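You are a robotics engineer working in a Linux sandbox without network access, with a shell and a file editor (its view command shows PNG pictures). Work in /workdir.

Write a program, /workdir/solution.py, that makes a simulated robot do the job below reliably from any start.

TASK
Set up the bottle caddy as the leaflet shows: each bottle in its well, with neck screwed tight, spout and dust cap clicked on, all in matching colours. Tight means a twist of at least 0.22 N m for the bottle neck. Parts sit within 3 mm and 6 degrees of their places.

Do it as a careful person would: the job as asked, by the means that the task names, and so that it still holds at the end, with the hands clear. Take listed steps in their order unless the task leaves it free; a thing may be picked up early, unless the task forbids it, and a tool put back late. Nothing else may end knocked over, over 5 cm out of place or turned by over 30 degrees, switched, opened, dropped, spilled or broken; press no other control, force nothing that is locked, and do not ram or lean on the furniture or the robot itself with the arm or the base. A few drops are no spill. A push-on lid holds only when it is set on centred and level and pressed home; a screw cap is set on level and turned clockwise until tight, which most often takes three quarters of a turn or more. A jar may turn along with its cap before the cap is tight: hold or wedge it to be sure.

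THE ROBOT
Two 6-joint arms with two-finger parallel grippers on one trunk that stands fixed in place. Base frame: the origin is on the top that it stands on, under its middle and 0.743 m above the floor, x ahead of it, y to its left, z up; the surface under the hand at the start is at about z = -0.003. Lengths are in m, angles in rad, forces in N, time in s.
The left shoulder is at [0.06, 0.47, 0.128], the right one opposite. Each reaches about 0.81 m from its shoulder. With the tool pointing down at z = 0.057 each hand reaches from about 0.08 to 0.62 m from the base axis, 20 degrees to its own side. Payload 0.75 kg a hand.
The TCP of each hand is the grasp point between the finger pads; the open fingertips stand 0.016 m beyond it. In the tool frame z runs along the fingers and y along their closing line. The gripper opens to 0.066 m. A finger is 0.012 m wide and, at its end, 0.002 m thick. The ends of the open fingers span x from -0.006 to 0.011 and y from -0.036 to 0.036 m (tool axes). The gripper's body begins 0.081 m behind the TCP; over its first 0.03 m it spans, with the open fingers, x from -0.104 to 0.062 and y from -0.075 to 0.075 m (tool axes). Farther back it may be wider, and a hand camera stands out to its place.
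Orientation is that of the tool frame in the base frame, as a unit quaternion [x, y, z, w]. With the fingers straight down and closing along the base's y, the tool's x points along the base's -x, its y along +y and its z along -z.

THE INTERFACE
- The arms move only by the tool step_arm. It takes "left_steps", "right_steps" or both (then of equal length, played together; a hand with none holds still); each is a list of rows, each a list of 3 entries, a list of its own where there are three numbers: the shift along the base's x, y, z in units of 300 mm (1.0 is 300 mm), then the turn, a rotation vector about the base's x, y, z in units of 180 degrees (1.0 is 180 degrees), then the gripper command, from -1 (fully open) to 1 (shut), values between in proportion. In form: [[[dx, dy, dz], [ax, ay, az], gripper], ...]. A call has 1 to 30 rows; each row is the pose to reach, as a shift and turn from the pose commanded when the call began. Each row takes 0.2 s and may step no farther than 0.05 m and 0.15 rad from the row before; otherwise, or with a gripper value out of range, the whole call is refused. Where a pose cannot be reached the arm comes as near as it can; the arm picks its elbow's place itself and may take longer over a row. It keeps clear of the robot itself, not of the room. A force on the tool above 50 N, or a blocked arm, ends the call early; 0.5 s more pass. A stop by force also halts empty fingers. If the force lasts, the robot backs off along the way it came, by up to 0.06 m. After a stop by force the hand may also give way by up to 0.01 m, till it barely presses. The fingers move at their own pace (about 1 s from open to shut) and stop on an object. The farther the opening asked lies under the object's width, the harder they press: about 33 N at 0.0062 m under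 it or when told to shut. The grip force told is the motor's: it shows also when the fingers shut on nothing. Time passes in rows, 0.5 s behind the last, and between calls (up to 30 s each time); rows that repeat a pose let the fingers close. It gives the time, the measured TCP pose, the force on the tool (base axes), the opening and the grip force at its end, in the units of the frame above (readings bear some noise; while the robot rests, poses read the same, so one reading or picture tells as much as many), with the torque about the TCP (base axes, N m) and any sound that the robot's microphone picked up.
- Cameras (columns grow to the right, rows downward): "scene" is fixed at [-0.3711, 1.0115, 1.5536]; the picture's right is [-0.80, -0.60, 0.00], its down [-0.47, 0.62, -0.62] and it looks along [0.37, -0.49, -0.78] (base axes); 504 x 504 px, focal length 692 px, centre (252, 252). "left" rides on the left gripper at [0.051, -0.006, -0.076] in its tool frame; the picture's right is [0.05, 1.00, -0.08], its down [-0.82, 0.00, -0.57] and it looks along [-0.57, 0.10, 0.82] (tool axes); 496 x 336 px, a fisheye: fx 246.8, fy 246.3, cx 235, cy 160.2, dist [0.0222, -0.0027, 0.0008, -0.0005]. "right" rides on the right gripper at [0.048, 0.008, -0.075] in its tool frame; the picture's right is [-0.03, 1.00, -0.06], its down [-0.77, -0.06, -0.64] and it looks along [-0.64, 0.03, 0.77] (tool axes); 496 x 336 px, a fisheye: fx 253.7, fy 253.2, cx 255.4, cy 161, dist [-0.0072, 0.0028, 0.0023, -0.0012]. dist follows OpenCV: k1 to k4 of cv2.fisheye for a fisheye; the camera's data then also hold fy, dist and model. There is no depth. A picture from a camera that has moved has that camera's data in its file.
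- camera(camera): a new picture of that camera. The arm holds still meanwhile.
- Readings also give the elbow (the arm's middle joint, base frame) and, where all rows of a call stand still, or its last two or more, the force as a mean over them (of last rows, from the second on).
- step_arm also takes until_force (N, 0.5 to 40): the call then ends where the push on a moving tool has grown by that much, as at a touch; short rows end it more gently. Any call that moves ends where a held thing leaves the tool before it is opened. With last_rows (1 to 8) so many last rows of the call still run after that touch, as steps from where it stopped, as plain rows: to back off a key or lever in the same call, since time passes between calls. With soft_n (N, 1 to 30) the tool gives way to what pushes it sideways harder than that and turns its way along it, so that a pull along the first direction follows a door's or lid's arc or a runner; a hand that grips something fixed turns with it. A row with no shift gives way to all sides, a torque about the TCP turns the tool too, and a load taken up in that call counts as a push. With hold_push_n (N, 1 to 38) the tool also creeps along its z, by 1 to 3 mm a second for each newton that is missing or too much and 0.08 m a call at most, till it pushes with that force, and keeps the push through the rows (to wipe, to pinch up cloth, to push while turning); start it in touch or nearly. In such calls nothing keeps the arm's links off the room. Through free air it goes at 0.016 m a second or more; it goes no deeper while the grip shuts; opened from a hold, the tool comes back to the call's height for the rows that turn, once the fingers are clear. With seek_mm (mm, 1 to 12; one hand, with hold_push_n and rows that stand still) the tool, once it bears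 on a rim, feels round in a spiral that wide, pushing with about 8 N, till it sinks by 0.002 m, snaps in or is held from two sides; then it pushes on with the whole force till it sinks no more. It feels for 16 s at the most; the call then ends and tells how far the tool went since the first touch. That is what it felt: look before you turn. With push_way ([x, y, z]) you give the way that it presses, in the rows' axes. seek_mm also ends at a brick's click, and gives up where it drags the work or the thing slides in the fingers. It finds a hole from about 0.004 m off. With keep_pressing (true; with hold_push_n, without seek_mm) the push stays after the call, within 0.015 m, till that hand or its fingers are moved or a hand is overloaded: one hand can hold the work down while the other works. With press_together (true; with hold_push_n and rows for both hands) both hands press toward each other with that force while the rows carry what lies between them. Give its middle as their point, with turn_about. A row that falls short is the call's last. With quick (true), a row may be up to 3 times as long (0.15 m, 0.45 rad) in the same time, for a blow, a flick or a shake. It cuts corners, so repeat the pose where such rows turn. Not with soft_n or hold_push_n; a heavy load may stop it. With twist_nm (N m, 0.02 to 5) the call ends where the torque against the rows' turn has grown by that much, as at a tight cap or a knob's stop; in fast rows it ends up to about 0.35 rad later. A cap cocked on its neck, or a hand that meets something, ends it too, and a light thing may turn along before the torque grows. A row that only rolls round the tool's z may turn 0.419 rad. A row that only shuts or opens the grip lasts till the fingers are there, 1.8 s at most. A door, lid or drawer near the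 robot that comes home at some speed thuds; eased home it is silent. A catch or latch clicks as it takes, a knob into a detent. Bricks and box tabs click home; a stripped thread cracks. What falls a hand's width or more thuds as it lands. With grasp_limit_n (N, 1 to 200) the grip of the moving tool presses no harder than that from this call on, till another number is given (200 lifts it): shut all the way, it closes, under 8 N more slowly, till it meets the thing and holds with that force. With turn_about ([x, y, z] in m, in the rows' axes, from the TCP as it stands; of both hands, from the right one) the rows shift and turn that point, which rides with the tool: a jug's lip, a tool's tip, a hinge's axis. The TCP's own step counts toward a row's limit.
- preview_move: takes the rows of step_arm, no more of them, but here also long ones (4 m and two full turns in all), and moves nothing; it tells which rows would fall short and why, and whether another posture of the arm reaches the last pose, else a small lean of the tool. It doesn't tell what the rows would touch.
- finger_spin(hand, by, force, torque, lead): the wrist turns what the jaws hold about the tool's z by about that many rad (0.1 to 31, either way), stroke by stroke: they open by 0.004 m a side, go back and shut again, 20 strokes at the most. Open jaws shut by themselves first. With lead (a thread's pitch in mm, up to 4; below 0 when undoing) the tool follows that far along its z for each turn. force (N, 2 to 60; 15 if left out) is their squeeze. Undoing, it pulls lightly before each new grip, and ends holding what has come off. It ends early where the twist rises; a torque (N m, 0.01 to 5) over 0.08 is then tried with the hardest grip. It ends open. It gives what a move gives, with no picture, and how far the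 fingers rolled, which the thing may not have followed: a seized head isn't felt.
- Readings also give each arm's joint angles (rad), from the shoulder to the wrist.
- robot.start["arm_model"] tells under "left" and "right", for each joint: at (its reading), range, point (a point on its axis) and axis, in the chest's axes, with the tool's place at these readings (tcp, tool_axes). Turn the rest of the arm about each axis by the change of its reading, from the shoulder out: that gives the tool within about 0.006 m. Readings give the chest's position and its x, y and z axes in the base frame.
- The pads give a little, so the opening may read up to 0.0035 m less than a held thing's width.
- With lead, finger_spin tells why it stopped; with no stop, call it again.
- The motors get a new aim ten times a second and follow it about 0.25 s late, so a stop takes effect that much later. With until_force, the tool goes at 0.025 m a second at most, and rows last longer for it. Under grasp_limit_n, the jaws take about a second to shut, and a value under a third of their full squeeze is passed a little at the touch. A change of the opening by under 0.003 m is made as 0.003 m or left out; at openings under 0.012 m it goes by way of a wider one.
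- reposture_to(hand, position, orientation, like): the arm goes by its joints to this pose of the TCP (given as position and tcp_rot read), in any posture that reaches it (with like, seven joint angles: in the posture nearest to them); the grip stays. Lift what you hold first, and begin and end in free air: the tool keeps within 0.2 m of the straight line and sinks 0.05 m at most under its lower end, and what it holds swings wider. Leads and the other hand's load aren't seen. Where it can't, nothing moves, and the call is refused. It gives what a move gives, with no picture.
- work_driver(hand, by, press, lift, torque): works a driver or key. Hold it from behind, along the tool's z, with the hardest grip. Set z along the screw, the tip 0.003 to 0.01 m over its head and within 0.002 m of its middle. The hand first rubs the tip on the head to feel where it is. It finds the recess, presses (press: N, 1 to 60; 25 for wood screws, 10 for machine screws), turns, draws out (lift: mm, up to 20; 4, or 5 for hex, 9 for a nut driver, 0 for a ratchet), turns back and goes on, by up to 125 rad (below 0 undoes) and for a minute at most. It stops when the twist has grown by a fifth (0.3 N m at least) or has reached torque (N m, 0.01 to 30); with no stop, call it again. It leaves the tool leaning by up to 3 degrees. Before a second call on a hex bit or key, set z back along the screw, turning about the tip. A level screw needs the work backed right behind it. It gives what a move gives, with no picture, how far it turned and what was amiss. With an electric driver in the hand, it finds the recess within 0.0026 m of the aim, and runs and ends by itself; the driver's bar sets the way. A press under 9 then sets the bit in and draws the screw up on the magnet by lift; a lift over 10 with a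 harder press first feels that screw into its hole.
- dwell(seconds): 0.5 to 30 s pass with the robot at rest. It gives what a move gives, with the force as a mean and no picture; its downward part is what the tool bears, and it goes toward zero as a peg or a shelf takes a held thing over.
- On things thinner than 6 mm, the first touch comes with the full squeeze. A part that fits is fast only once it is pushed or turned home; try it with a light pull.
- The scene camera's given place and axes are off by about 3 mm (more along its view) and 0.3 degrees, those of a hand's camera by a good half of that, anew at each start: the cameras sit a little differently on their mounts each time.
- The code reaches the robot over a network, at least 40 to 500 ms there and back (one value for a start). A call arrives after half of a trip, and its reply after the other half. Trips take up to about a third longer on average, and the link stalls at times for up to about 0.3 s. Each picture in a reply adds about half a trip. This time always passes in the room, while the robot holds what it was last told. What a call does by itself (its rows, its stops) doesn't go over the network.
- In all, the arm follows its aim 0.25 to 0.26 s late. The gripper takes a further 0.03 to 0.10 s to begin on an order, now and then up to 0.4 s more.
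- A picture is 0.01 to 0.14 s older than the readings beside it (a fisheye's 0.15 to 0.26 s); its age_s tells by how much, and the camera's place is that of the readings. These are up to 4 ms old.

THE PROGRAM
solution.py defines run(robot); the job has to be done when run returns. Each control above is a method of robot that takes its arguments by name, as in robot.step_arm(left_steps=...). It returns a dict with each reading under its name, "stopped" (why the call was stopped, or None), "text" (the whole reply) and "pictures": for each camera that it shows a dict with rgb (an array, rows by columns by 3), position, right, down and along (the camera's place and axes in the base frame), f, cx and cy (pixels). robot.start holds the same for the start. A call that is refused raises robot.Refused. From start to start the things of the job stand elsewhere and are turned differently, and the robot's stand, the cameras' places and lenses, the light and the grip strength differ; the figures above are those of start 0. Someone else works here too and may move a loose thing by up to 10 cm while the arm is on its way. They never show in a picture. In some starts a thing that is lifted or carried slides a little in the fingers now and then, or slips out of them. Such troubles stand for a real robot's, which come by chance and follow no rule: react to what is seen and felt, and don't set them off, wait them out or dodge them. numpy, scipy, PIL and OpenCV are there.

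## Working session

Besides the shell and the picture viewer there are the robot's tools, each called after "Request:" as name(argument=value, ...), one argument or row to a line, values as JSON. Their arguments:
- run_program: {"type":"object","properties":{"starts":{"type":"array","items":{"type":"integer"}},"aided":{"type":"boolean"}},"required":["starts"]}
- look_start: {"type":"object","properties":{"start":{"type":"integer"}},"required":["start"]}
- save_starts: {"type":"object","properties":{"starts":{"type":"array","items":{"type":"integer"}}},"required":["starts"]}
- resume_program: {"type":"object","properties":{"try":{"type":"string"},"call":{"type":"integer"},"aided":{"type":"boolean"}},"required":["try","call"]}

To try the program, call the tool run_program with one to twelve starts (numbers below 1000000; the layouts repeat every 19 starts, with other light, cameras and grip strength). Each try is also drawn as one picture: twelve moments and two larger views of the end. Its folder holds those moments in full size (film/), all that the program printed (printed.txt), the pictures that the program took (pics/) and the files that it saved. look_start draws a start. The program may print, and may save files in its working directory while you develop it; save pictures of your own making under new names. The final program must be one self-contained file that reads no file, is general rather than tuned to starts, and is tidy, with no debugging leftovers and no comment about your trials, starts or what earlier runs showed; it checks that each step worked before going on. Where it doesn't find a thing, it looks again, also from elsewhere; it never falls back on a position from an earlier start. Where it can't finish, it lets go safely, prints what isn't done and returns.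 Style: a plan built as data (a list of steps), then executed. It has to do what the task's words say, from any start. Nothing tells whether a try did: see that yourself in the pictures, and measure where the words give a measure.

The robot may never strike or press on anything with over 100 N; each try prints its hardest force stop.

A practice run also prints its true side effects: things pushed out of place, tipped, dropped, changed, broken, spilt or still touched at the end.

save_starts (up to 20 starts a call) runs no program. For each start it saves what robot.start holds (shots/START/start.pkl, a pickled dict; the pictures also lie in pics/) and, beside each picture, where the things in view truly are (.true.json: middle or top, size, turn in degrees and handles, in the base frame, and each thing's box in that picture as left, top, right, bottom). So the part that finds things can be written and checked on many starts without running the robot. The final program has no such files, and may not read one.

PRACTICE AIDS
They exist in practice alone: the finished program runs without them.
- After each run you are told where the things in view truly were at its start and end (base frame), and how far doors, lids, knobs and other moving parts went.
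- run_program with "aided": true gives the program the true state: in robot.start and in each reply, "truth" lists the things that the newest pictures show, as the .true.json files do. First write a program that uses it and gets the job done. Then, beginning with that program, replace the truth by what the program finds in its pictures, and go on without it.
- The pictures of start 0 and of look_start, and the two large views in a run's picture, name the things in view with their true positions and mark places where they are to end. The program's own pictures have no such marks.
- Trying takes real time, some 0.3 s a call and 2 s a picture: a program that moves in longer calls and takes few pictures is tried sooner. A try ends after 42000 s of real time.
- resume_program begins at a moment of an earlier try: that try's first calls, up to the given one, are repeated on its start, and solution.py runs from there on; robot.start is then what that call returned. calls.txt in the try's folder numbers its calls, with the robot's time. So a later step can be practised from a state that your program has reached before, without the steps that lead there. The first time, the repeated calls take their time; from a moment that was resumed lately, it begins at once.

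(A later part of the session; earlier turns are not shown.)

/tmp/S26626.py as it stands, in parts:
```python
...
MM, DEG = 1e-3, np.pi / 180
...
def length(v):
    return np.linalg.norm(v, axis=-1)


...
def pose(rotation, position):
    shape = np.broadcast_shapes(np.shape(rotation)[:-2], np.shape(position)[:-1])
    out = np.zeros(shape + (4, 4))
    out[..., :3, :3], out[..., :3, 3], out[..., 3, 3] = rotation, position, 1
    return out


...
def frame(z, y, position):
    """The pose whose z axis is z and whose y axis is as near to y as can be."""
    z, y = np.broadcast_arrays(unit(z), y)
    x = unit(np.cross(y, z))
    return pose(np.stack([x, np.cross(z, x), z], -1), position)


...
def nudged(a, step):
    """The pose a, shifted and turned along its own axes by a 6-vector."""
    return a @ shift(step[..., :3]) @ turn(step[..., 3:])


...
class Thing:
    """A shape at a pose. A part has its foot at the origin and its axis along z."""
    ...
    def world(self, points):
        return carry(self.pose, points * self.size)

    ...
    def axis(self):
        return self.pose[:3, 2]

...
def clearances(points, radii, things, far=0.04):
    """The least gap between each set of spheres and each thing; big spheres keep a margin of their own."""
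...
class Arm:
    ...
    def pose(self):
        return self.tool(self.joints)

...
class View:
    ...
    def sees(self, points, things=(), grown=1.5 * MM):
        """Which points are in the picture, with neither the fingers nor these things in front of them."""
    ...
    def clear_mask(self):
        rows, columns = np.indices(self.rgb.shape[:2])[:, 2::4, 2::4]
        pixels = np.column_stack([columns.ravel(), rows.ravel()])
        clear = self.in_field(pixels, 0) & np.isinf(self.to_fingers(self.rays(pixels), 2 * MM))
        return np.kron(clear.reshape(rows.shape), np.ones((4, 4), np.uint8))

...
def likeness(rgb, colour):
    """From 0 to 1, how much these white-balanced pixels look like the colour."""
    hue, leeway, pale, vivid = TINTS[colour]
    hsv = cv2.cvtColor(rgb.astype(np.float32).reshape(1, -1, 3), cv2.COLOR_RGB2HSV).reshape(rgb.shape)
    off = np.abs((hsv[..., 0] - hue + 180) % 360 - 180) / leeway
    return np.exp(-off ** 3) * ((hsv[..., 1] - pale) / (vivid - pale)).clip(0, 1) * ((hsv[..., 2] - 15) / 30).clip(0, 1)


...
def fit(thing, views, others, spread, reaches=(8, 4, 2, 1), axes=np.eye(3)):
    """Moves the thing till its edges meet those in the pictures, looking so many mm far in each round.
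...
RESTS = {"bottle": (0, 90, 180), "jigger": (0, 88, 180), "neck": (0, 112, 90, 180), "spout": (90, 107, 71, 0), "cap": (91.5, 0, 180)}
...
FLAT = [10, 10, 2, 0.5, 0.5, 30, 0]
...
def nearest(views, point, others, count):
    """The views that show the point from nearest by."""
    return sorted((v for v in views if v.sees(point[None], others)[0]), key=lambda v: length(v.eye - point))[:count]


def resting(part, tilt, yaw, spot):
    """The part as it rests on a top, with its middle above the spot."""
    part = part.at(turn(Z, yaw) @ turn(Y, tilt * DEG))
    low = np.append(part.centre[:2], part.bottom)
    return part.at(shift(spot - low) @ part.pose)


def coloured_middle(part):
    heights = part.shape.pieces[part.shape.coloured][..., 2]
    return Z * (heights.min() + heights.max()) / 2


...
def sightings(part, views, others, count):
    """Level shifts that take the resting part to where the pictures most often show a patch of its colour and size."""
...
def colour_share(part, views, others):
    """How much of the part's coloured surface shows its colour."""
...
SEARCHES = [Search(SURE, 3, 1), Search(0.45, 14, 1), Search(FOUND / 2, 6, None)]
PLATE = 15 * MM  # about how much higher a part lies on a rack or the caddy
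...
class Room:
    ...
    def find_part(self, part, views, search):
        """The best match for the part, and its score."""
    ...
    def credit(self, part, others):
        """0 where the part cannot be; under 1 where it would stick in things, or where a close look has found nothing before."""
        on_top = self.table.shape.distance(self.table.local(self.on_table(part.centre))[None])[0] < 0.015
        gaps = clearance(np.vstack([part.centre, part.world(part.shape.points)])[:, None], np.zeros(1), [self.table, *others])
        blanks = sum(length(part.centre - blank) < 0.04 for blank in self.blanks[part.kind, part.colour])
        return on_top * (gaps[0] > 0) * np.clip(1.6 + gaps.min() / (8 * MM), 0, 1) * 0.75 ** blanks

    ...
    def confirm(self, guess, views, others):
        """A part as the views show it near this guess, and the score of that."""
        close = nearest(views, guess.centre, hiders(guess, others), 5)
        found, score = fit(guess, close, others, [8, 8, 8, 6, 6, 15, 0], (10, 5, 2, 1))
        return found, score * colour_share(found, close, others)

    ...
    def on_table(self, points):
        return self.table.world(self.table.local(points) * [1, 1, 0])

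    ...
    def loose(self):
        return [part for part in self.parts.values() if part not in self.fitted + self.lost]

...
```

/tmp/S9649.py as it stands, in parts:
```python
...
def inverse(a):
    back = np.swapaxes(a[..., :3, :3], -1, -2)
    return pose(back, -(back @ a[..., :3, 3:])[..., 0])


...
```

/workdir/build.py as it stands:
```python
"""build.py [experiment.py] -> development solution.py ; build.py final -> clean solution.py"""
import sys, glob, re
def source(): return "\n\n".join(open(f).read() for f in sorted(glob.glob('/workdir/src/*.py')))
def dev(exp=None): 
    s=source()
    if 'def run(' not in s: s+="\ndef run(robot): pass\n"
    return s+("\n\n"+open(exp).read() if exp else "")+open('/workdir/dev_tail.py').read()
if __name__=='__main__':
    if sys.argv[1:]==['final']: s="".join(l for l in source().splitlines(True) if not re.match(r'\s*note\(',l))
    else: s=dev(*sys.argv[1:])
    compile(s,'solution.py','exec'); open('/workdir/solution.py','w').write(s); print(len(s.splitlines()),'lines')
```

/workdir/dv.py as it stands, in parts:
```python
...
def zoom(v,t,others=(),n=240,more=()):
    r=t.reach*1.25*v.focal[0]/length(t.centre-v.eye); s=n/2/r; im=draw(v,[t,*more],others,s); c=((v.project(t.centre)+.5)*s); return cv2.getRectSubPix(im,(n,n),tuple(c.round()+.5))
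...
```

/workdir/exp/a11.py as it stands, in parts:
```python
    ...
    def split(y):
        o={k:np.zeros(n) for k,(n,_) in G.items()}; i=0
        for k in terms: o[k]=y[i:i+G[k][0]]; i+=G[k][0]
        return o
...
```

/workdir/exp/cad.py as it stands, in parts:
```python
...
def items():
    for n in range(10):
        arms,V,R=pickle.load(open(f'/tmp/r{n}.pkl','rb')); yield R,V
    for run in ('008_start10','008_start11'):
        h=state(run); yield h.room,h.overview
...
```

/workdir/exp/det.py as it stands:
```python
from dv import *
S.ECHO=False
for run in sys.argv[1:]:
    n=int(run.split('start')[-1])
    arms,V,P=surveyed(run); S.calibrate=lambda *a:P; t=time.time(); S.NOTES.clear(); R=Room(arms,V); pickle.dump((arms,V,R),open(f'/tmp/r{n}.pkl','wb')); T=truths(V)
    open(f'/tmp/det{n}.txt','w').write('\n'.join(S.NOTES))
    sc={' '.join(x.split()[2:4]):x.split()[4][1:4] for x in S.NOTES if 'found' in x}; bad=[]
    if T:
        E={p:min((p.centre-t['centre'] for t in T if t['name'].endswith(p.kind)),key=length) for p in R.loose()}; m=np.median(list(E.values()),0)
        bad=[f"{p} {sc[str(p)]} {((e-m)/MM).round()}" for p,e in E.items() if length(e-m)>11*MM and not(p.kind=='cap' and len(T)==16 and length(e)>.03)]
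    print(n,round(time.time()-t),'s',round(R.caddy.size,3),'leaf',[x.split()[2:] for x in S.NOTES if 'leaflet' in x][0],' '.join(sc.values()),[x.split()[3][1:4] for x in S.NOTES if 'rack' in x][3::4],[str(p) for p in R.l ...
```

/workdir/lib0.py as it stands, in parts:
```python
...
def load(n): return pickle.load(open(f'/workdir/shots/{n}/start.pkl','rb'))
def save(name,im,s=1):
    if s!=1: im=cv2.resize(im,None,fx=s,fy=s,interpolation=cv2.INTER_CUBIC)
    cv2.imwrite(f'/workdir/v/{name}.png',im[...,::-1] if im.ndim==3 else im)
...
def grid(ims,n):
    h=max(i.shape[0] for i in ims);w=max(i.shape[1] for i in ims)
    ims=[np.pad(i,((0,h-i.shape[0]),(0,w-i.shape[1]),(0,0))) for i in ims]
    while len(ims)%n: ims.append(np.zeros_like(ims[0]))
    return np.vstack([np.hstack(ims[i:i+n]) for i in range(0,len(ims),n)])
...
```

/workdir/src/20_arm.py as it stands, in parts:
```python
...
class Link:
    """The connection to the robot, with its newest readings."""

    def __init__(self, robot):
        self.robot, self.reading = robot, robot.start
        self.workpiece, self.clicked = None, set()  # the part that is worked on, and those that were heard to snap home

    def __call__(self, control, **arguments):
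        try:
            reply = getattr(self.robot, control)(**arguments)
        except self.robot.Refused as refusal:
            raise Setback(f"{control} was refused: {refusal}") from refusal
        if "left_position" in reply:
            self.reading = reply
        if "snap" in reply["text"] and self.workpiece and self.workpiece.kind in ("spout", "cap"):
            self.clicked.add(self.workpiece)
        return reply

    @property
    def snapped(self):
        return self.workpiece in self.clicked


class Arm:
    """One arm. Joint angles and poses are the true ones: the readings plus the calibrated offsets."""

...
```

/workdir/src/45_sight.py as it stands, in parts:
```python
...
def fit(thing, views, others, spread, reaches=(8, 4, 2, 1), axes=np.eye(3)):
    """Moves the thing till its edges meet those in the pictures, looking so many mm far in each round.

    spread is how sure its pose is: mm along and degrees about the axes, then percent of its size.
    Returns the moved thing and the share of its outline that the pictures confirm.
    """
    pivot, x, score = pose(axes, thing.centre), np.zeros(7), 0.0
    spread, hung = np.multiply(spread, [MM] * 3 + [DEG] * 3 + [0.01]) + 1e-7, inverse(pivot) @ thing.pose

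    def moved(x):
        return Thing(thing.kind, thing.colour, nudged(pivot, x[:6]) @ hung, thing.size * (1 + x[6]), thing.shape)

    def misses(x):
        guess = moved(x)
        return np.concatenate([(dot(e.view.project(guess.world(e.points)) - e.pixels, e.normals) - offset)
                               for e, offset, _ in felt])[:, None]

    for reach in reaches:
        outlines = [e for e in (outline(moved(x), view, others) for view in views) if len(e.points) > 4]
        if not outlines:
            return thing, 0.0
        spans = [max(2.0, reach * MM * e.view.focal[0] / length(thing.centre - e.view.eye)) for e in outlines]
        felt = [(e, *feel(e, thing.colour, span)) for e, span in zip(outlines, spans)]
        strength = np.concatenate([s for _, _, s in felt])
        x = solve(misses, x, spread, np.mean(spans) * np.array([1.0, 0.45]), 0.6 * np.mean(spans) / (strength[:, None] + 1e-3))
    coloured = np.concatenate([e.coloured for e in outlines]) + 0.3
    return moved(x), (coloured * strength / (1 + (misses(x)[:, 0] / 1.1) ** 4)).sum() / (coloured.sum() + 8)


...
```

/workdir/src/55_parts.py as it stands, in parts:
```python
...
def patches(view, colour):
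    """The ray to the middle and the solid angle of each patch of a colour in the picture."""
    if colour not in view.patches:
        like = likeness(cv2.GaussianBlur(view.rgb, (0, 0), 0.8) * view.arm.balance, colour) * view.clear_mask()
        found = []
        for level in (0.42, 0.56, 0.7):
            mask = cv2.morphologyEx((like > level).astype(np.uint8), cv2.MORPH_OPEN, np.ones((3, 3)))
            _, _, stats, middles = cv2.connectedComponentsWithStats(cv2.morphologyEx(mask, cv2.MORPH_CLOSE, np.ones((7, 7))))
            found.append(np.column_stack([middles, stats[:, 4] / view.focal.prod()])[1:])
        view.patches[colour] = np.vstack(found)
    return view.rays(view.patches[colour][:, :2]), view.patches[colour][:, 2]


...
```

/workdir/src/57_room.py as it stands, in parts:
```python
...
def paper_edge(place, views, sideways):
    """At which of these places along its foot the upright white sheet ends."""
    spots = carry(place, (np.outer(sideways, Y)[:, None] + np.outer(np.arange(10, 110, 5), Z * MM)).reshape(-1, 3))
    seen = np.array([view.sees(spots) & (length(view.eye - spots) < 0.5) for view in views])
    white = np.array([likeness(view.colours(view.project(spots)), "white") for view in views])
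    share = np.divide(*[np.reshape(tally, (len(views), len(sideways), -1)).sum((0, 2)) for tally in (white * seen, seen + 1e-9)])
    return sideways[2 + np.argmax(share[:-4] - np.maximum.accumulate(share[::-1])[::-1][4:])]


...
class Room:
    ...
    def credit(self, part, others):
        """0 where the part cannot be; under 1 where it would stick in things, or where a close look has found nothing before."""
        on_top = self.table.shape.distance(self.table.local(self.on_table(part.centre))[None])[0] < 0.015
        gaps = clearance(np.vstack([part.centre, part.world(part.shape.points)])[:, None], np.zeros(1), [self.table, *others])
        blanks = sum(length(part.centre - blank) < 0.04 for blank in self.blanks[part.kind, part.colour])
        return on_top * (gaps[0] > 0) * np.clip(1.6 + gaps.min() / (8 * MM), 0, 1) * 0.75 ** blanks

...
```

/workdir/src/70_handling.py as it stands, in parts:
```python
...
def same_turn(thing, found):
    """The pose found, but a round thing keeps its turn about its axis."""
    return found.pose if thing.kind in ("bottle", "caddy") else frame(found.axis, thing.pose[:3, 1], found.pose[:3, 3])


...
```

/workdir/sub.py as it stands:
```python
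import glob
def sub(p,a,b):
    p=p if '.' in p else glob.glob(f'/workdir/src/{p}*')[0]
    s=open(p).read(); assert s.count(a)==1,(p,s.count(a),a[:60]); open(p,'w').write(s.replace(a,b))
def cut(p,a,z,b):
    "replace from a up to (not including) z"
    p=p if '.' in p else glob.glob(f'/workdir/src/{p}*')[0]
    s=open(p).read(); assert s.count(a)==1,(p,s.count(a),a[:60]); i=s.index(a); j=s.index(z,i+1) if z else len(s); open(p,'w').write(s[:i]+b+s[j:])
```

View /workdir/v/a.png

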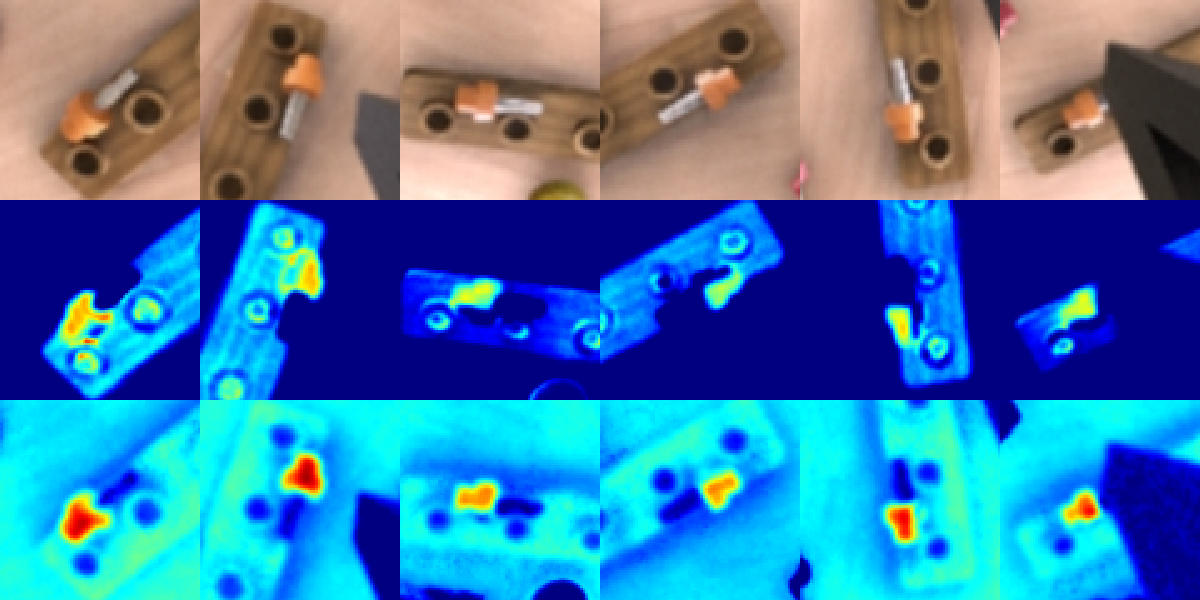

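```bash
cd /workdir && cat > /tmp/e.py <<'E'
from sub import *
sub('55','''        like = likeness(cv2.GaussianBlur(view.rgb, (0, 0), 0.8) * view.arm.balance, colour) * view.clear_mask()
        found = []
        for level in (0.42, 0.56, 0.7):
''','''        rgb = cv2.GaussianBlur(view.rgb, (0, 0), 0.8) * view.arm.balance
        like, found = likeness(rgb, colour) * view.clear_mask(), []
        for level in LEVELS(rgb.max(2) + 1):
''')
E
PYTHONPATH=. python3 /tmp/e.py; cat > exp/rank.py <<'E'
from dv import *
S.ECHO=False
opts={'old':lambda v:(.42,.56,.7),'+75':lambda v:(.42,.56,.7,75/v),'+60':lambda v:(.42,.56,.7,60/v),'+lin':lambda v:(.42,.56,.7,1.1-v/280),'only':lambda v:(.75-v/450,.9-v/450,1.1-v/450)}
out={p:[] for p in opts}
for f in sys.argv[1:]:
    try: arms,V,R=pickle.load(open(f,'rb'))
    except Exception as e: print(f,e); continue
    if '112' in f:
        j=R.parts['spout','orange']; ax=np.array([-0.4988,0.8611,-0.0981]); j.pose=frame(ax,np.cross(Z,ax),np.array([0.4926,-0.2917,0.0251])-ax*j.height/2)
    for pr in out:
      S.LEVELS=opts[pr]
      for v in V: v.patches={}
      for p in R.loose():
        if p.colour in('green','red'): continue
        tilt=RESTS[p.kind][0]
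        if abs(np.cos(tilt*DEG)-p.axis[2])>.3: continue
        others=[R.caddy,*R.fixtures]+[q for q in R.parts.values() if list(RESTS).index(q.kind)<list(RESTS).index(p.kind)]
        lift=PLATE if p.bottom-R.on_table(p.centre)[2]>.007 else 0
        base=resting(p,tilt,0,R.on_table(.3*X)+Z*lift)
        d=[length((m+base.world(coloured_middle(p))-p.world(coloured_middle(p)))[:2]) for m in sightings(base,V,others,25)]
        r=next((i for i,x in enumerate(d) if x<.3*p.reach+.004),99); out[pr].append((r,f[6:-4],str(p),min(d)))
for pr,v in out.items(): print(pr,sorted(Counter(r for r,*_ in v).items()),[x[:3] for x in v if x[0]>2],np.percentile([x[3]/MM for x in v if 'cap' in x[2] or 'spout' in x[2]],[50,90,97]).round(1))
E
(./py exp/rank.py /tmp/r1??.pkl  > /tmp/o1 2>&1 & ./py exp/rank.py /tmp/r38.pkl /tmp/r47.pkl /tmp/r58.pkl /tmp/r2?.pkl /tmp/r{0,1,2,5,6,7,8,9}.pkl > /tmp/o2 2>&1; wait); cat /tmp/o1 /tmp/o2
```

```text
old [(0, 100), (1, 42), (2, 6), (99, 3)] [(99, '104', 'orange cap'), (99, '111', 'yellow cap'), (99, '112', 'yellow cap')] [3.9 7.5 9.8]
+75 [(0, 98), (1, 45), (2, 7), (99, 1)] [(99, '104', 'orange cap')] [3.9 7.2 8.9]
+60 [(0, 99), (1, 45), (2, 6), (99, 1)] [(99, '104', 'orange cap')] [3.9 7.  8.2]
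+lin [(0, 96), (1, 49), (2, 5), (99, 1)] [(99, '104', 'orange cap')] [4.  7.1 7.9]
only [(0, 95), (1, 49), (2, 6), (99, 1)] [(99, '104', 'orange cap')] [4.  6.6 7.1]
old [(0, 111), (1, 36), (2, 9), (99, 4)] [(99, '47', 'orange cap'), (99, '29', 'yellow cap'), (99, '1', 'yellow cap'), (99, '9', 'orange cap')] [ 3.6  8.6 10.9]
+75 [(0, 110), (1, 37), (2, 10), (99, 3)] [(99, '47', 'orange cap'), (99, '29', 'yellow cap'), (99, '9', 'orange cap')] [ 3.4  8.1 10.4]
+60 [(0, 106), (1, 42), (2, 9), (99, 3)] [(99, '47', 'orange cap'), (99, '29', 'yellow cap'), (99, '9', 'orange cap')] [ 3.5  8.  10.5]
+lin [(0, 109), (1, 39), (2, 9), (99, 3)] [(99, '47', 'orange cap'), (99, '29', 'yellow cap'), (99, '9', 'orange cap')] [ 3.4  7.9 10.3]
only [(0, 110), (1, 38), (2, 9), (99, 3)] [(99, '47', 'orange cap'), (99, '29', 'yellow cap'), (99, '9', 'orange cap')] [3.  7.2 9.8]
```

```bash
cd /workdir && sed -i 's/chances = 2 + sum(view.sees(spots, others, 0) \&/chances = 2 + sum(view.sees(spots, others[:OCC], 0) \&/' src/55_parts.py && sed -i "s/^opts=.*/opts={'old':lambda v:(.42,.56,.7),'old0':lambda v:(.42,.56,.7),'only':lambda v:(.75-v\/450,.9-v\/450,1.1-v\/450),'only0':lambda v:(.75-v\/450,.9-v\/450,1.1-v\/450)}/; s/S.LEVELS=opts\[pr\]/S.LEVELS=opts[pr]; S.OCC=0 if '0' in pr else 99/; s/others=\[R.caddy,\*R.fixtures\]/others=[R.caddy,*R.fixtures,*R.racks]/" exp/rank.py; (./py exp/rank.py /tmp/r1??.pkl  > /tmp/o1 2>&1 & ./py exp/rank.py /tmp/r38.pkl /tmp/r47.pkl /tmp/r58.pkl /tmp/r30.pkl /tmp/r2?.pkl /tmp/r{0,1,2,5,6,7,8,9}.pkl > /tmp/o2 2>&1; wait); cat /tmp/o1 /tmp/o2
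```

```text
old [(0, 100), (1, 42), (2, 6), (99, 3)] [(99, '104', 'orange cap'), (99, '111', 'yellow cap'), (99, '112', 'yellow cap')] [3.9 7.5 9.8]
old0 [(0, 98), (1, 45), (2, 5), (99, 3)] [(99, '104', 'orange cap'), (99, '111', 'yellow cap'), (99, '112', 'yellow cap')] [3.9 7.5 9.8]
only [(0, 95), (1, 49), (2, 6), (99, 1)] [(99, '104', 'orange cap')] [4.  6.6 7.1]
only0 [(0, 96), (1, 48), (2, 6), (99, 1)] [(99, '104', 'orange cap')] [4.  6.6 7.1]
old [(0, 116), (1, 39), (2, 10), (99, 4)] [(99, '47', 'orange cap'), (99, '29', 'yellow cap'), (99, '1', 'yellow cap'), (99, '9', 'orange cap')] [ 3.5  8.5 10.8]
old0 [(0, 117), (1, 40), (2, 8), (99, 4)] [(99, '47', 'orange cap'), (99, '29', 'yellow cap'), (99, '1', 'yellow cap'), (99, '9', 'orange cap')] [ 3.5  8.5 10.8]
only [(0, 114), (1, 43), (2, 9), (99, 3)] [(99, '47', 'orange cap'), (99, '29', 'yellow cap'), (99, '9', 'orange cap')] [3.  7.1 9.5]
only0 [(0, 115), (1, 42), (2, 9), (99, 3)] [(99, '47', 'orange cap'), (99, '29', 'yellow cap'), (99, '9', 'orange cap')] [3.  7.1 9.5]
```

```bash
cd /workdir && cat > /tmp/e.py <<'E'
from sub import *
sub('55','''        like, found = likeness(rgb, colour) * view.clear_mask(), []
        for level in LEVELS(rgb.max(2) + 1):
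''','''        like, found = (likeness(rgb, colour) + rgb.max(2) / 450) * view.clear_mask(), []  # bright colours come out paler
        for level in (0.75, 0.9, 1.1):
''')
sub('55','view.sees(spots, others[:OCC], 0)','view.sees(spots)')
E
PYTHONPATH=. python3 /tmp/e.py; cat > exp/t1.py <<'E'
from dv import *
arms,V,R=pickle.load(open('/tmp/r112.pkl','rb'))
for v in V: v.patches={}
j=R.parts['spout','orange']; others=R.others(j)
f,s=R.find_part(j,V,SEARCHES[1]); print(f.centre,f.axis,s)
for yaw in (105,120,135):
  t=resting(j,90,yaw*DEG,R.on_table(np.array([0.4926,-0.2917,0]))+Z*PLATE); close=nearest(V,t.centre,others,7)
  g,s=fit(t,close,others,[15, 15, 8, 4, 4, 40, 0],(5,4,3,1)); print(g.centre,g.axis,s,colour_share(g,close,others),R.credit(g,others))
E
./py exp/t1.py | cut -c1-120
```

```text
[0]        orange spout 0.015 [ 0.4924 -0.2922  0.0242] 7 0.356
[0]        orange spout 0.015 [0.2541 0.1216 0.0249] 7 0
[0]        orange spout 0 [0.1528 0.3086 0.011 ] 0 0
[ 0.4924 -0.2922  0.0242] [-0.5234  0.8463 -0.0993] 0.35602790461483186
[ 0.4941 -0.2908  0.0263] [-0.407   0.9134 -0.0111] 0.5391504244254838 0.7379576107899807 1.0
[ 0.4941 -0.2908  0.0264] [-0.4085  0.9124 -0.0239] 0.5287843389160871 0.7372549019607844 1.0
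[ 0.4931 -0.2911  0.0268] [-0.4902  0.8713 -0.0238] 0.4698606526335982 0.7154308617234469 1.0
```

```bash
cd /workdir && cat > exp/t1.py <<'E'
from dv import *
arms,V,R=pickle.load(open('/tmp/r112.pkl','rb'))
j=R.parts['spout','green']
for v in V: v.patches={}; v.rgb=v.rgb*0
print(sightings(j,V[:2],[],3),sightings(j,[],[],3))
E
./py exp/t1.py; (./py exp/det.py 036_start{107,108,109,110,111,112} 035_start{106,58,103,105} 029_start{20,21} > /tmp/o1 2>&1 &  ./py exp/det.py 036_start{113,114,115,116} 035_start{100,101,102,104,47} 029_start{22,24,26,27} > /tmp/o2 2>&1; wait); cat /tmp/o1 /tmp/o2
```

```text
[] []
107 37 s 0.935 leaf ['16', '12', '408.1'] .51 .69 .69 .64 .87 .81 .75 .84 .74 .81 .65 .86 .74 .84 .79 .85 .77 ['.65', '.71'] [] []
108 35 s 1.039 leaf ['14', '16', '415.4'] .81 .78 .81 .77 .63 .83 .86 .87 .84 .88 .83 .83 .79 .95 .94 .95 .89 ['.64', '.57'] [] []
109 31 s 1.026 leaf ['14', '15', '402.8'] .77 .70 .69 .69 .73 .83 .79 .81 .78 .80 .68 .85 .76 .89 .93 .88 .68 ['.55', '.44'] [] []
110 37 s 0.925 leaf ['16', '14', '417.6'] .62 .56 .72 .60 .90 .77 .79 .81 .77 .79 .68 .76 .64 .84 .88 .93 .73 ['.26', '.50'] [] []
111 36 s 1.002 leaf ['16', '16', '416.8'] .66 .74 .76 .71 .90 .83 .79 .82 .82 .88 .80 .87 .85 .90 .94 .89 .60 ['.41', '.49'] [] []
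112 65 s 1.02 leaf ['17', '13', '443.7'] .73 .42 .79 .77 .83 .80 .81 .84 .58 .78 .35 .69 .75 .88 .86 .93 .45 ['.68', '.60'] [] []
106 37 s 0.973 leaf ['15', '14', '409.7'] .74 .67 .75 .77 .87 .85 .87 .84 .81 .86 .77 .83 .84 .94 .95 .89 .89 ['.39', '.46'] [] []
58 41 s 0.933 leaf ['17', '13', '393.1'] .71 .73 .68 .73 .76 .84 .78 .89 .79 .86 .79 .88 .66 .89 .89 .94 .88 ['.67', '.69'] [] []
103 33 s 0.966 leaf ['15', '16', '441'] .80 .69 .74 .70 .74 .80 .79 .89 .72 .87 .80 .89 .80 .84 .88 .96 .85 ['.55', '.57'] [] []
105 32 s 1.068 leaf ['15', '14', '445.7'] .84 .77 .74 .74 .74 .84 .81 .88 .77 .85 .83 .91 .66 .93 .88 .86 .89 ['.65', '.63'] [] []
20 65 s 0.933 leaf ['26', '12', '392.5'] .64 .74 .55 .66 .46 .77 .72 .83 .77 .83 .61 .89 .70 .91 .84 .88 .74 ['.58', '.54'] [] []
21 30 s 1.027 leaf ['18', '17', '445.9'] .81 .78 .77 .69 .80 .85 .81 .85 .85 .83 .84 .75 .61 .75 .85 .90 .83 ['.52', '.54'] [] []
113 32 s 1.012 leaf ['18', '17', '444.1'] .70 .71 .74 .68 .83 .75 .80 .85 .65 .78 .81 .85 .76 .94 .94 .83 .75 ['.51', '.39'] [] []
114 34 s 1.015 leaf ['16', '18', '432.7'] .80 .85 .73 .75 .67 .82 .83 .84 .77 .85 .87 .87 .90 .94 .84 .96 .84 ['.61', '.47'] [] []
115 53 s 0.934 leaf ['23', '11', '394.2'] .61 .60 .58 .72 .83 .81 .80 .85 .81 .88 .84 .88 .73 .88 .85 .90 .85 ['.52', '.64'] [] []
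116 35 s 1.028 leaf ['18', '17', '445.9'] .87 .80 .82 .75 .81 .85 .77 .89 .78 .85 .85 .81 .71 .90 .84 .92 .83 ['.62', '.56'] [] []
100 37 s 0.954 leaf ['14', '17', '424.5'] .73 .70 .74 .69 .86 .87 .78 .87 .78 .81 .54 .88 .70 .89 .92 .96 .81 ['.72', '.69'] [] []
101 38 s 0.956 leaf ['25', '15', '443.6'] .66 .71 .70 .65 .75 .78 .74 .77 .74 .80 .73 .79 .49 .92 .80 .87 .80 ['.44', '.52'] [] []
102 34 s 1.083 leaf ['15', '13', '420.4'] .67 .71 .59 .65 .84 .82 .75 .81 .59 .80 .83 .79 .63 .91 .89 .87 .84 ['.57', '.38'] [] []
104 46 s 1.028 leaf ['15', '13', '425.9'] .75 .71 .84 .78 .82 .72 .80 .83 .67 .87 .68 .67 .49 .92 .83 .86 .83 ['.68', '.55'] [] []
47 31 s 1.029 leaf ['14', '14', '425.9'] .66 .74 .68 .68 .79 .69 .69 .82 .80 .88 .63 .80 .69 .92 .80 .73 .68 ['.65', '.62'] [] []
22 34 s 1.037 leaf ['15', '12', '392.3'] .60 .77 .77 .65 .84 .82 .80 .79 .74 .84 .77 .77 .78 .85 .91 .91 .75 ['.44', '.46'] [] []
24 35 s 0.952 leaf ['15', '25', '424.2'] .74 .71 .73 .71 .88 .83 .77 .71 .70 .84 .62 .82 .73 .93 .93 .78 .83 ['.66', '.62'] [] []
26 30 s 1.082 leaf ['16', '12', '421.2'] .70 .79 .60 .75 .90 .83 .89 .80 .75 .85 .86 .86 .83 .92 .84 .92 .79 ['.54', '.43'] [] []
27 36 s 0.967 leaf ['19', '17', '441.2'] .82 .62 .80 .68 .81 .84 .86 .87 .80 .87 .82 .90 .82 .84 .89 .93 .86 ['.50', '.56'] [] []
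```

```bash
cd /workdir && cat > exp/t1.py <<'E'
from dv import *
import re
for n in range(107,117):
    arms,V,R=pickle.load(open(f'/tmp/r{n}.pkl','rb')); old={}
    for l in open(f'runs/036_start{n}/notes.txt'):
        m=re.match(r'\[70\] found (\w+) (\w+) (\S+) \[(.*?)\] \[(.*?)\]',l) or re.match(r'\[7\d\] found (\w+) (\w+) (\S+) \[(.*?)\] \[(.*?)\]',l)
        if m: old[m[2],m[1]]=np.array(m[4].split(),float),np.array(m[5].split(),float)
    print(n,len(old),[(k,R.parts[k].centre,c,R.parts[k].axis@a) for k,(c,a) in old.items() if length(R.parts[k].centre-c)>.003 or R.parts[k].axis@a<.95])
    if n==110: print([(r.centre,r.pose[:2,0]) for r in R.racks])
    if n==112: p=R.parts['cap','yellow']; print(p.centre,R.credit(p,R.others(p)),R.confirm(p,V,R.others(p))[1])
arms,V,R=pickle.load(open(f'/tmp/r20.pkl','rb')); p=R.parts['jigger','copper']; print(p.centre,R.credit(p,R.others(p)),R.confirm(p,V,R.others(p))[1])
E
./py exp/t1.py; grep "found copper" /tmp/det20.txt
```

```text
107 17 []
108 17 []
109 17 []
110 17 []
[(array([0.229 , 0.3607, 0.0105]), array([0.1156, 0.9932])), (array([ 0.3672, -0.3484,  0.0064]), array([0.5087, 0.8609]))]
111 17 [(('jigger', 'copper'), array([0.1492, 0.0751, 0.0392]), array([0.1508, 0.0741, 0.0437]), np.float64(-0.9999396430822964))]
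112 17 [(('spout', 'orange'), array([ 0.4924, -0.2923,  0.0241]), array([0.2401, 0.4814, 0.02  ]), np.float64(-0.0939203081212868))]
[0.5056 0.3966 0.0019] 0.7638037616460785 0.5440653959924879
113 17 []
114 17 []
115 17 [(('spout', 'yellow'), array([ 0.3736, -0.3366,  0.0183]), array([ 0.375 , -0.3363,  0.0216]), np.float64(0.9877458385654397))]
116 17 []
[0.1715 0.0319 0.0405] 1.0 0.41950897635446943
[0] found copper jigger 0.1733 [0.1709 0.0328 0.036 ] [0.0019 0.0027 1.    ]
[0] found copper jigger 0.1587 [0.1709 0.0328 0.0359] [0.0013 0.0034 1.    ]
[0] found copper jigger 0.1587 [0.1709 0.0328 0.0359] [0.0013 0.0034 1.    ]
[0] found copper jigger 0.4667 [0.1715 0.0319 0.0405] [ 0.0058 -0.0059 -1.    ]
```

```bash
cd /workdir && cat > exp/t1.py <<'E'
from dv import *
arms,V,R=pickle.load(open(f'/tmp/r112.pkl','rb')); p=R.parts['cap','yellow']; T=[R.table,*R.others(p)]
g=clearances(p.world(p.shape.points),np.zeros(1),T); print([(str(t),round(x/MM,1)) for t,x in zip(T,g) if x<.01],p.axis)
ims=[zoom(v,p,R.others(p)) for v in nearest(V,p.centre,R.others(p),5)]
arms,V,R=pickle.load(open(f'/tmp/r20.pkl','rb')); p=R.parts['jigger','copper']; others=R.others(p)
t=resting(p,0,0,R.on_table(p.centre)); close=nearest(V,t.centre,others,7)
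g,s=fit(t,close,others,FLAT,(5,4,3,1)); print(g.centre,s,colour_share(g,close,others),R.credit(g,others))
ims+=[zoom(v,g,others) for v in close[:5]]
save('a',grid(ims,5))
E
./py exp/t1.py; grep -o "copper jigger[^;]*;" runs/029_start20/*.txt | head -3;  grep "found copper" runs/029_start20/notes.txt
```

```text
[('beech table', np.float64(-6.7))] [-0.7853  0.619   0.0152]
[0.171  0.0329 0.0361] 0.9214243033725135 0.8881239242685026 1.0
[70] found copper jigger 0.187 [0.1711 0.0328 0.036 ] [-0.0004  0.0045  1.    ]
[70] found copper jigger 0.8113 [0.1711 0.0329 0.036 ] [-0.0009  0.0033  1.    ]
```

View /workdir/v/a.png

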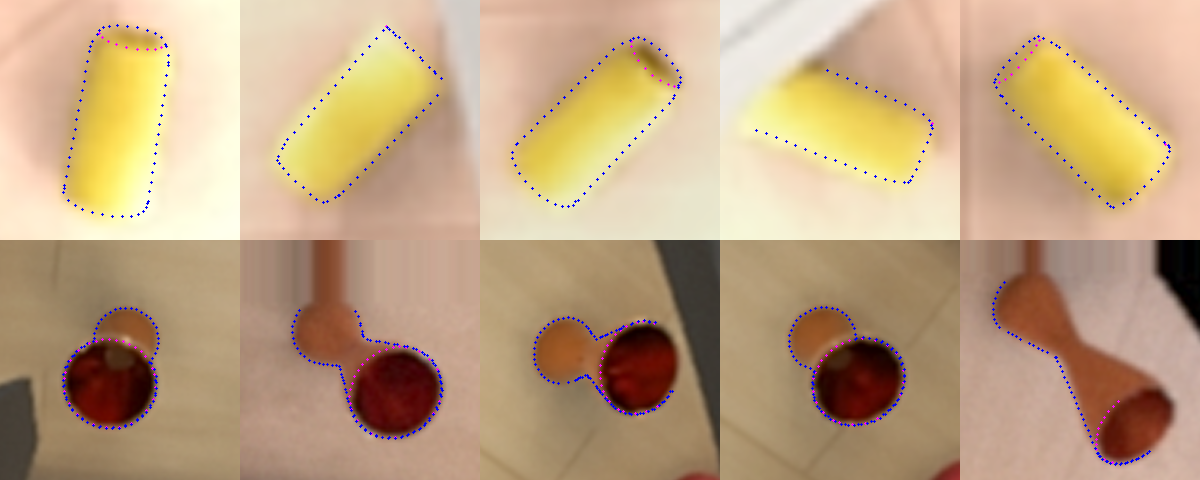

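```bash
cd /workdir && grep "jigger" /tmp/det20.txt | awk '$NF>0.1 || /found/' | cut -c1-110 | head -20; grep "found" /tmp/det20.txt | head -12 | cut -c1-110; cat > exp/t1.py <<'E'
from dv import *
for n in [*range(100,117),20,21,22,24,26,27,47,58]:
    arms,V,R=pickle.load(open(f'/tmp/r{n}.pkl','rb'))
    print(n,(R.table.axis[:2]*1e3).round(),[int(round((p.bottom-R.on_table(p.centre)[2])/MM)) for p in [R.caddy,*R.parts.values()]])
E
./py exp/t1.py; grep "found\|caddy" /tmp/det112.txt | head -11 | cut -c1-110
```

```text
[0]        copper jigger 0 [0.1709 0.0328 0.036 ] 7 0.1733
[0] found copper jigger 0.1733 [0.1709 0.0328 0.036 ] [0.0019 0.0027 1.    ]
[0]        copper jigger 0 [0.1709 0.0328 0.0359] 7 0.1587
[0] found copper jigger 0.1587 [0.1709 0.0328 0.0359] [0.0013 0.0034 1.    ]
[0]        copper jigger 0 [0.1709 0.0328 0.0359] 7 0.1587
[0] found copper jigger 0.1587 [0.1709 0.0328 0.0359] [0.0013 0.0034 1.    ]
[0]        copper jigger 0 [0.1709 0.0328 0.0359] 7 0.1587
[0]        copper jigger 0 [0.1715 0.0319 0.0405] 7 0.4667
[0] found copper jigger 0.4667 [0.1715 0.0319 0.0405] [ 0.0058 -0.0059 -1.    ]
[0] found green bottle 0.6448 [0.4586 0.3681 0.0454] [-0.0042  0.0092  0.9999]
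[0] found orange bottle 0.1632 [0.3132 0.2465 0.0338] [ 0.0157  0.007  -0.9999]
[0] found red bottle 0.5052 [0.4554 0.1491 0.0469] [-0.0055  0.0125  0.9999]
[0] found yellow bottle 0.6696 [0.4039 0.0656 0.0468] [-0.0059  0.0009  1.    ]
[0] found copper jigger 0.1733 [0.1709 0.0328 0.036 ] [0.0019 0.0027 1.    ]
[0] found green neck 0.7799 [ 0.5354 -0.3913  0.0181] [0.0025 0.0104 0.9999]
[0] found orange neck 0.7233 [ 0.1802 -0.4327  0.0194] [-0.0005  0.0076  1.    ]
[0] found red neck 0.8333 [ 0.1318 -0.087   0.0173] [0.0015 0.0045 1.    ]
[0] found yellow neck 0.7733 [ 0.1817 -0.201   0.0174] [0.0008 0.0046 1.    ]
[0] found green spout 0.8378 [ 0.3322 -0.5304  0.0089] [ 0.8121 -0.5832 -0.0177]
[0] found orange spout 0.6135 [ 0.4258 -0.1815  0.0071] [ 0.1758 -0.9843 -0.0147]
[0] found red spout 0.8944 [ 0.2867 -0.4827  0.0084] [-0.9081 -0.4186 -0.0118]
100 [-4. -3.] [1, 1, 1, 1, -1, -1, -2, -1, 1, -2, -2, -1, -1, 0, -2, -2, -1, -3]
101 [-4. -1.] [2, 0, 0, -3, 0, -2, 0, -1, 0, 0, -2, -1, -1, -4, -4, 11, -3, 1]
102 [ 1. -2.] [2, -1, 1, 0, 1, -1, 0, -2, 1, -3, -1, -1, -1, -2, -3, -1, -3, -4]
103 [ 4. -3.] [2, 1, -1, 2, 0, -1, 0, 0, -1, -1, -1, 0, -1, 0, -2, -2, -1, 0]
104 [ 9. -1.] [2, 2, 0, -1, 0, 0, 0, -2, 0, 0, 3, 1, 3, 1, -1, -2, -3, -3]
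105 [-9. -4.] [2, 0, 1, -2, 0, -2, 0, -1, 0, 0, -1, 0, 1, -2, -4, -3, -2, -4]
106 [-5. -3.] [2, 0, 0, 0, 0, 1, 0, 0, -1, -1, 1, -1, 1, -1, -2, -3, -3, -2]
107 [-1. -2.] [2, -3, 1, 0, -3, 0, 0, -1, 0, -2, -2, 6, -2, -2, -5, -5, -4, -1]
108 [-1. -4.] [1, 3, 1, 0, 0, -3, -1, 0, 0, -2, -2, 1, -1, 0, -3, -2, -3, -3]
109 [-2. -4.] [2, 1, 0, 0, 0, -2, -2, -2, 0, 1, -1, 1, -1, 2, -2, -3, -2, -3]
110 [-1. -2.] [2, -1, 0, 0, 1, -1, 0, -1, 0, -4, 1, -1, 0, -1, -6, -3, -5, -3]
111 [-7. -6.] [1, 2, 0, -1, 1, -2, -1, -1, 0, -1, -2, -2, -1, 0, -2, -5, 11, -2]
112 [-4. -0.] [1, 0, -5, 0, -1, -6, -1, -1, 0, 0, -1, 13, 0, 0, -3, -4, -4, -7]
113 [ 6. -6.] [2, 1, 1, -1, 1, -2, 0, -1, 0, -1, 0, 0, 0, 0, -3, -4, -3, 0]
114 [-0.  2.] [2, 1, 0, -1, 0, 1, 0, 0, -2, -2, -2, -1, 0, 0, -3, -3, -2, -4]
115 [-2.  2.] [2, -1, -1, 0, 0, 0, -1, 1, -1, -1, 0, -1, 0, 10, -3, -4, -2, -2]
116 [ 4. -2.] [2, -1, 1, 0, 3, -2, 0, -3, -1, -1, 0, 0, -1, 0, -3, 11, -1, -1]
20 [1. 0.] [1, -1, -2, 0, 0, 3, -1, 0, -2, -2, 1, -1, 0, 14, -3, -4, -2, -3]
21 [ 2. -3.] [2, -1, 2, 0, 2, -2, 0, -2, -1, -1, -1, 0, 0, 0, -2, 15, -1, 0]
22 [ 3. -3.] [2, 2, 1, -1, 1, -2, -1, 0, -2, 0, 0, 1, 15, -1, 13, -3, -2, -3]
24 [-3. -3.] [1, 1, 1, 1, 0, -2, -1, -1, 1, -2, -1, -1, 0, 0, -2, -2, -1, -3]
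26 [ 0. -2.] [3, -1, 2, 0, 1, 0, 0, -1, -1, -3, 0, -1, 0, 0, -3, -1, -2, -3]
27 [-1. -5.] [2, 0, 0, 2, 0, -2, 0, -1, -1, -1, 1, 2, 1, 1, -2, -1, -1, -2]
47 [13. -3.] [2, 1, 1, 0, -1, 0, 1, -2, -2, 0, 3, 2, 4, 2, -2, -1, -2, -3]
58 [-2. -0.] [2, -2, -1, 0, 0, 0, -1, 0, -1, -1, 1, -1, 1, 10, -3, -4, -3, -4]
[0] caddy [ 0.2928  0.0502 -0.001 ] [-0.2536  0.109   6.2207] 1.02 0.8163
[0] found green bottle 0.7312 [ 0.1272 -0.0337  0.0532] [ 0.0009 -0.0003  1.    ]
[0] found orange bottle 0.4705 [0.4324 0.4907 0.0493] [-0.0086 -0.0054  0.9999]
[0] found red bottle 0.7951 [0.3817 0.1257 0.0549] [0.0028 0.0153 0.9999]
[0] found yellow bottle 0.7714 [0.393  0.2352 0.054 ] [-0.0017  0.0134  0.9999]
[0] found copper jigger 0.8365 [0.343  0.5096 0.0378] [-0.0038  0.0089  1.    ]
[0] found green neck 0.803 [ 0.1577 -0.2998  0.0218] [0.0058 0.0179 0.9998]
[0] found orange neck 0.8138 [ 0.3837 -0.4654  0.0227] [0.0066 0.0146 0.9999]
[0] found red neck 0.8449 [ 0.3105 -0.3116  0.0236] [0.0104 0.005  0.9999]
[0] found yellow neck 0.5863 [ 0.5613 -0.193   0.024 ] [-0.0043  0.0044  1.    ]
[0] found green spout 0.789 [ 0.2452 -0.1862  0.0096] [-0.9461 -0.3144 -0.0782]
```

```bash
cd /workdir && cat > /tmp/e.py <<'E'
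from sub import *
sub('57','np.clip(1.6 + gaps.min()','np.clip(1.8 + gaps.min()')
sub('45','''    def moved(x):
        return Thing(thing.kind, thing.colour, nudged(pivot, x[:6]) @ hung, thing.size * (1 + x[6]), thing.shape)
''','''    idle = np.append(np.zeros(3), hung[:3, 2]) * thing.is_round  # a turn that changes nothing

    def moved(x):
        place = nudged(pivot, x[:6] - idle * (idle @ x[:6])) @ hung
        return Thing(thing.kind, thing.colour, place, thing.size * (1 + x[6]), thing.shape)
''')
sub('45','''inverse(pivot) @ thing.pose

    idle''','''inverse(pivot) @ thing.pose
    idle''')
sub('15','''    @property
    def height(self):
''','''    @property
    def is_round(self):
        return self.kind in ("neck", "spout", "cap", "jigger")

    @property
    def height(self):
''')
sub('70','''    return found.pose if thing.kind in ("bottle", "caddy") else frame(found.axis, thing.pose[:3, 1], found.pose[:3, 3])''','''    return frame(found.axis, thing.pose[:3, 1], found.pose[:3, 3]) if thing.is_round else found.pose''')
E
PYTHONPATH=. python3 /tmp/e.py; (./py exp/det.py 036_start{108,109,111,112} 035_start{103,105} 029_start{20,21} > /tmp/o1 2>&1 &  ./py exp/det.py 036_start{113,114,115} 035_start{100,101,102,104,47} > /tmp/o2 2>&1; wait); cat /tmp/o1 /tmp/o2
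```

```text
108 31 s 1.039 leaf ['14', '16', '415.4'] .81 .78 .81 .77 .63 .83 .85 .87 .83 .89 .83 .83 .80 .95 .93 .95 .89 ['.64', '.57'] [] []
109 29 s 1.026 leaf ['14', '15', '402.8'] .77 .70 .69 .69 .80 .82 .78 .81 .77 .79 .68 .85 .76 .89 .93 .87 .69 ['.55', '.44'] [] []
111 32 s 1.002 leaf ['16', '16', '416.8'] .66 .74 .76 .71 .86 .84 .78 .82 .80 .88 .81 .87 .85 .91 .95 .89 .60 ['.41', '.49'] [] []
112 43 s 1.02 leaf ['17', '13', '443.7'] .73 .46 .79 .77 .88 .80 .80 .84 .58 .77 .35 .68 .75 .88 .87 .92 .60 ['.69', '.60'] [] []
103 30 s 0.966 leaf ['15', '16', '441'] .80 .69 .74 .70 .86 .80 .79 .89 .68 .87 .80 .90 .80 .85 .88 .96 .86 ['.55', '.57'] [] []
105 28 s 1.068 leaf ['15', '14', '445.7'] .84 .77 .74 .74 .74 .84 .81 .87 .75 .85 .83 .90 .67 .93 .87 .86 .89 ['.65', '.63'] [] []
20 48 s 0.933 leaf ['26', '12', '392.5'] .64 .75 .54 .66 .77 .77 .73 .82 .75 .82 .62 .89 .69 .91 .85 .88 .74 ['.58', '.54'] [] []
21 28 s 1.027 leaf ['18', '17', '445.9'] .81 .78 .77 .69 .79 .84 .79 .84 .84 .82 .83 .75 .62 .74 .84 .90 .84 ['.52', '.54'] [] []
113 31 s 1.012 leaf ['18', '17', '444.1'] .70 .71 .74 .68 .81 .73 .79 .83 .67 .78 .82 .85 .74 .94 .94 .83 .74 ['.51', '.39'] [] []
114 30 s 1.015 leaf ['16', '18', '432.7'] .80 .85 .73 .75 .67 .82 .83 .83 .78 .84 .88 .87 .90 .95 .84 .97 .83 ['.61', '.47'] [] []
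115 47 s 0.934 leaf ['23', '11', '394.2'] .61 .60 .58 .72 .78 .80 .80 .85 .79 .88 .83 .88 .73 .89 .85 .90 .85 ['.52', '.64'] [] []
100 31 s 0.954 leaf ['14', '17', '424.5'] .73 .70 .74 .69 .87 .87 .77 .88 .75 .81 .53 .87 .71 .89 .92 .95 .81 ['.72', '.69'] [] []
101 33 s 0.956 leaf ['25', '15', '443.6'] .66 .71 .70 .65 .73 .76 .73 .75 .70 .80 .74 .79 .50 .92 .80 .87 .81 ['.44', '.52'] [] []
102 28 s 1.083 leaf ['15', '13', '420.4'] .67 .71 .59 .65 .87 .82 .76 .81 .58 .80 .83 .78 .63 .91 .88 .88 .83 ['.57', '.38'] [] []
104 40 s 1.028 leaf ['15', '13', '425.9'] .75 .71 .84 .78 .81 .74 .81 .84 .67 .87 .68 .66 .48 .91 .82 .85 .82 ['.68', '.55'] [] []
47 28 s 1.029 leaf ['14', '14', '425.9'] .66 .74 .68 .68 .79 .71 .68 .82 .80 .88 .63 .81 .68 .92 .80 .73 .67 ['.65', '.62'] [] []
```

```bash
cd /workdir && timeout 560 ./py exp/dry.py 22 2>&1 | tail -3 | cut -c1-200; python3 build.py; rm -f /tmp/S[0-9]*.py; free -m | head -2
```

```text
tighten red neck: the red neck does not sit right
tighten yellow neck: the yellow neck does not sit right
22 undone 0 sim 2193 cpu 45 calls 785 pics 408 takes 25
2089 lines
               total        used        free      shared  buff/cache   available
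Mem:            3987         469        2910          13         910        3517
```

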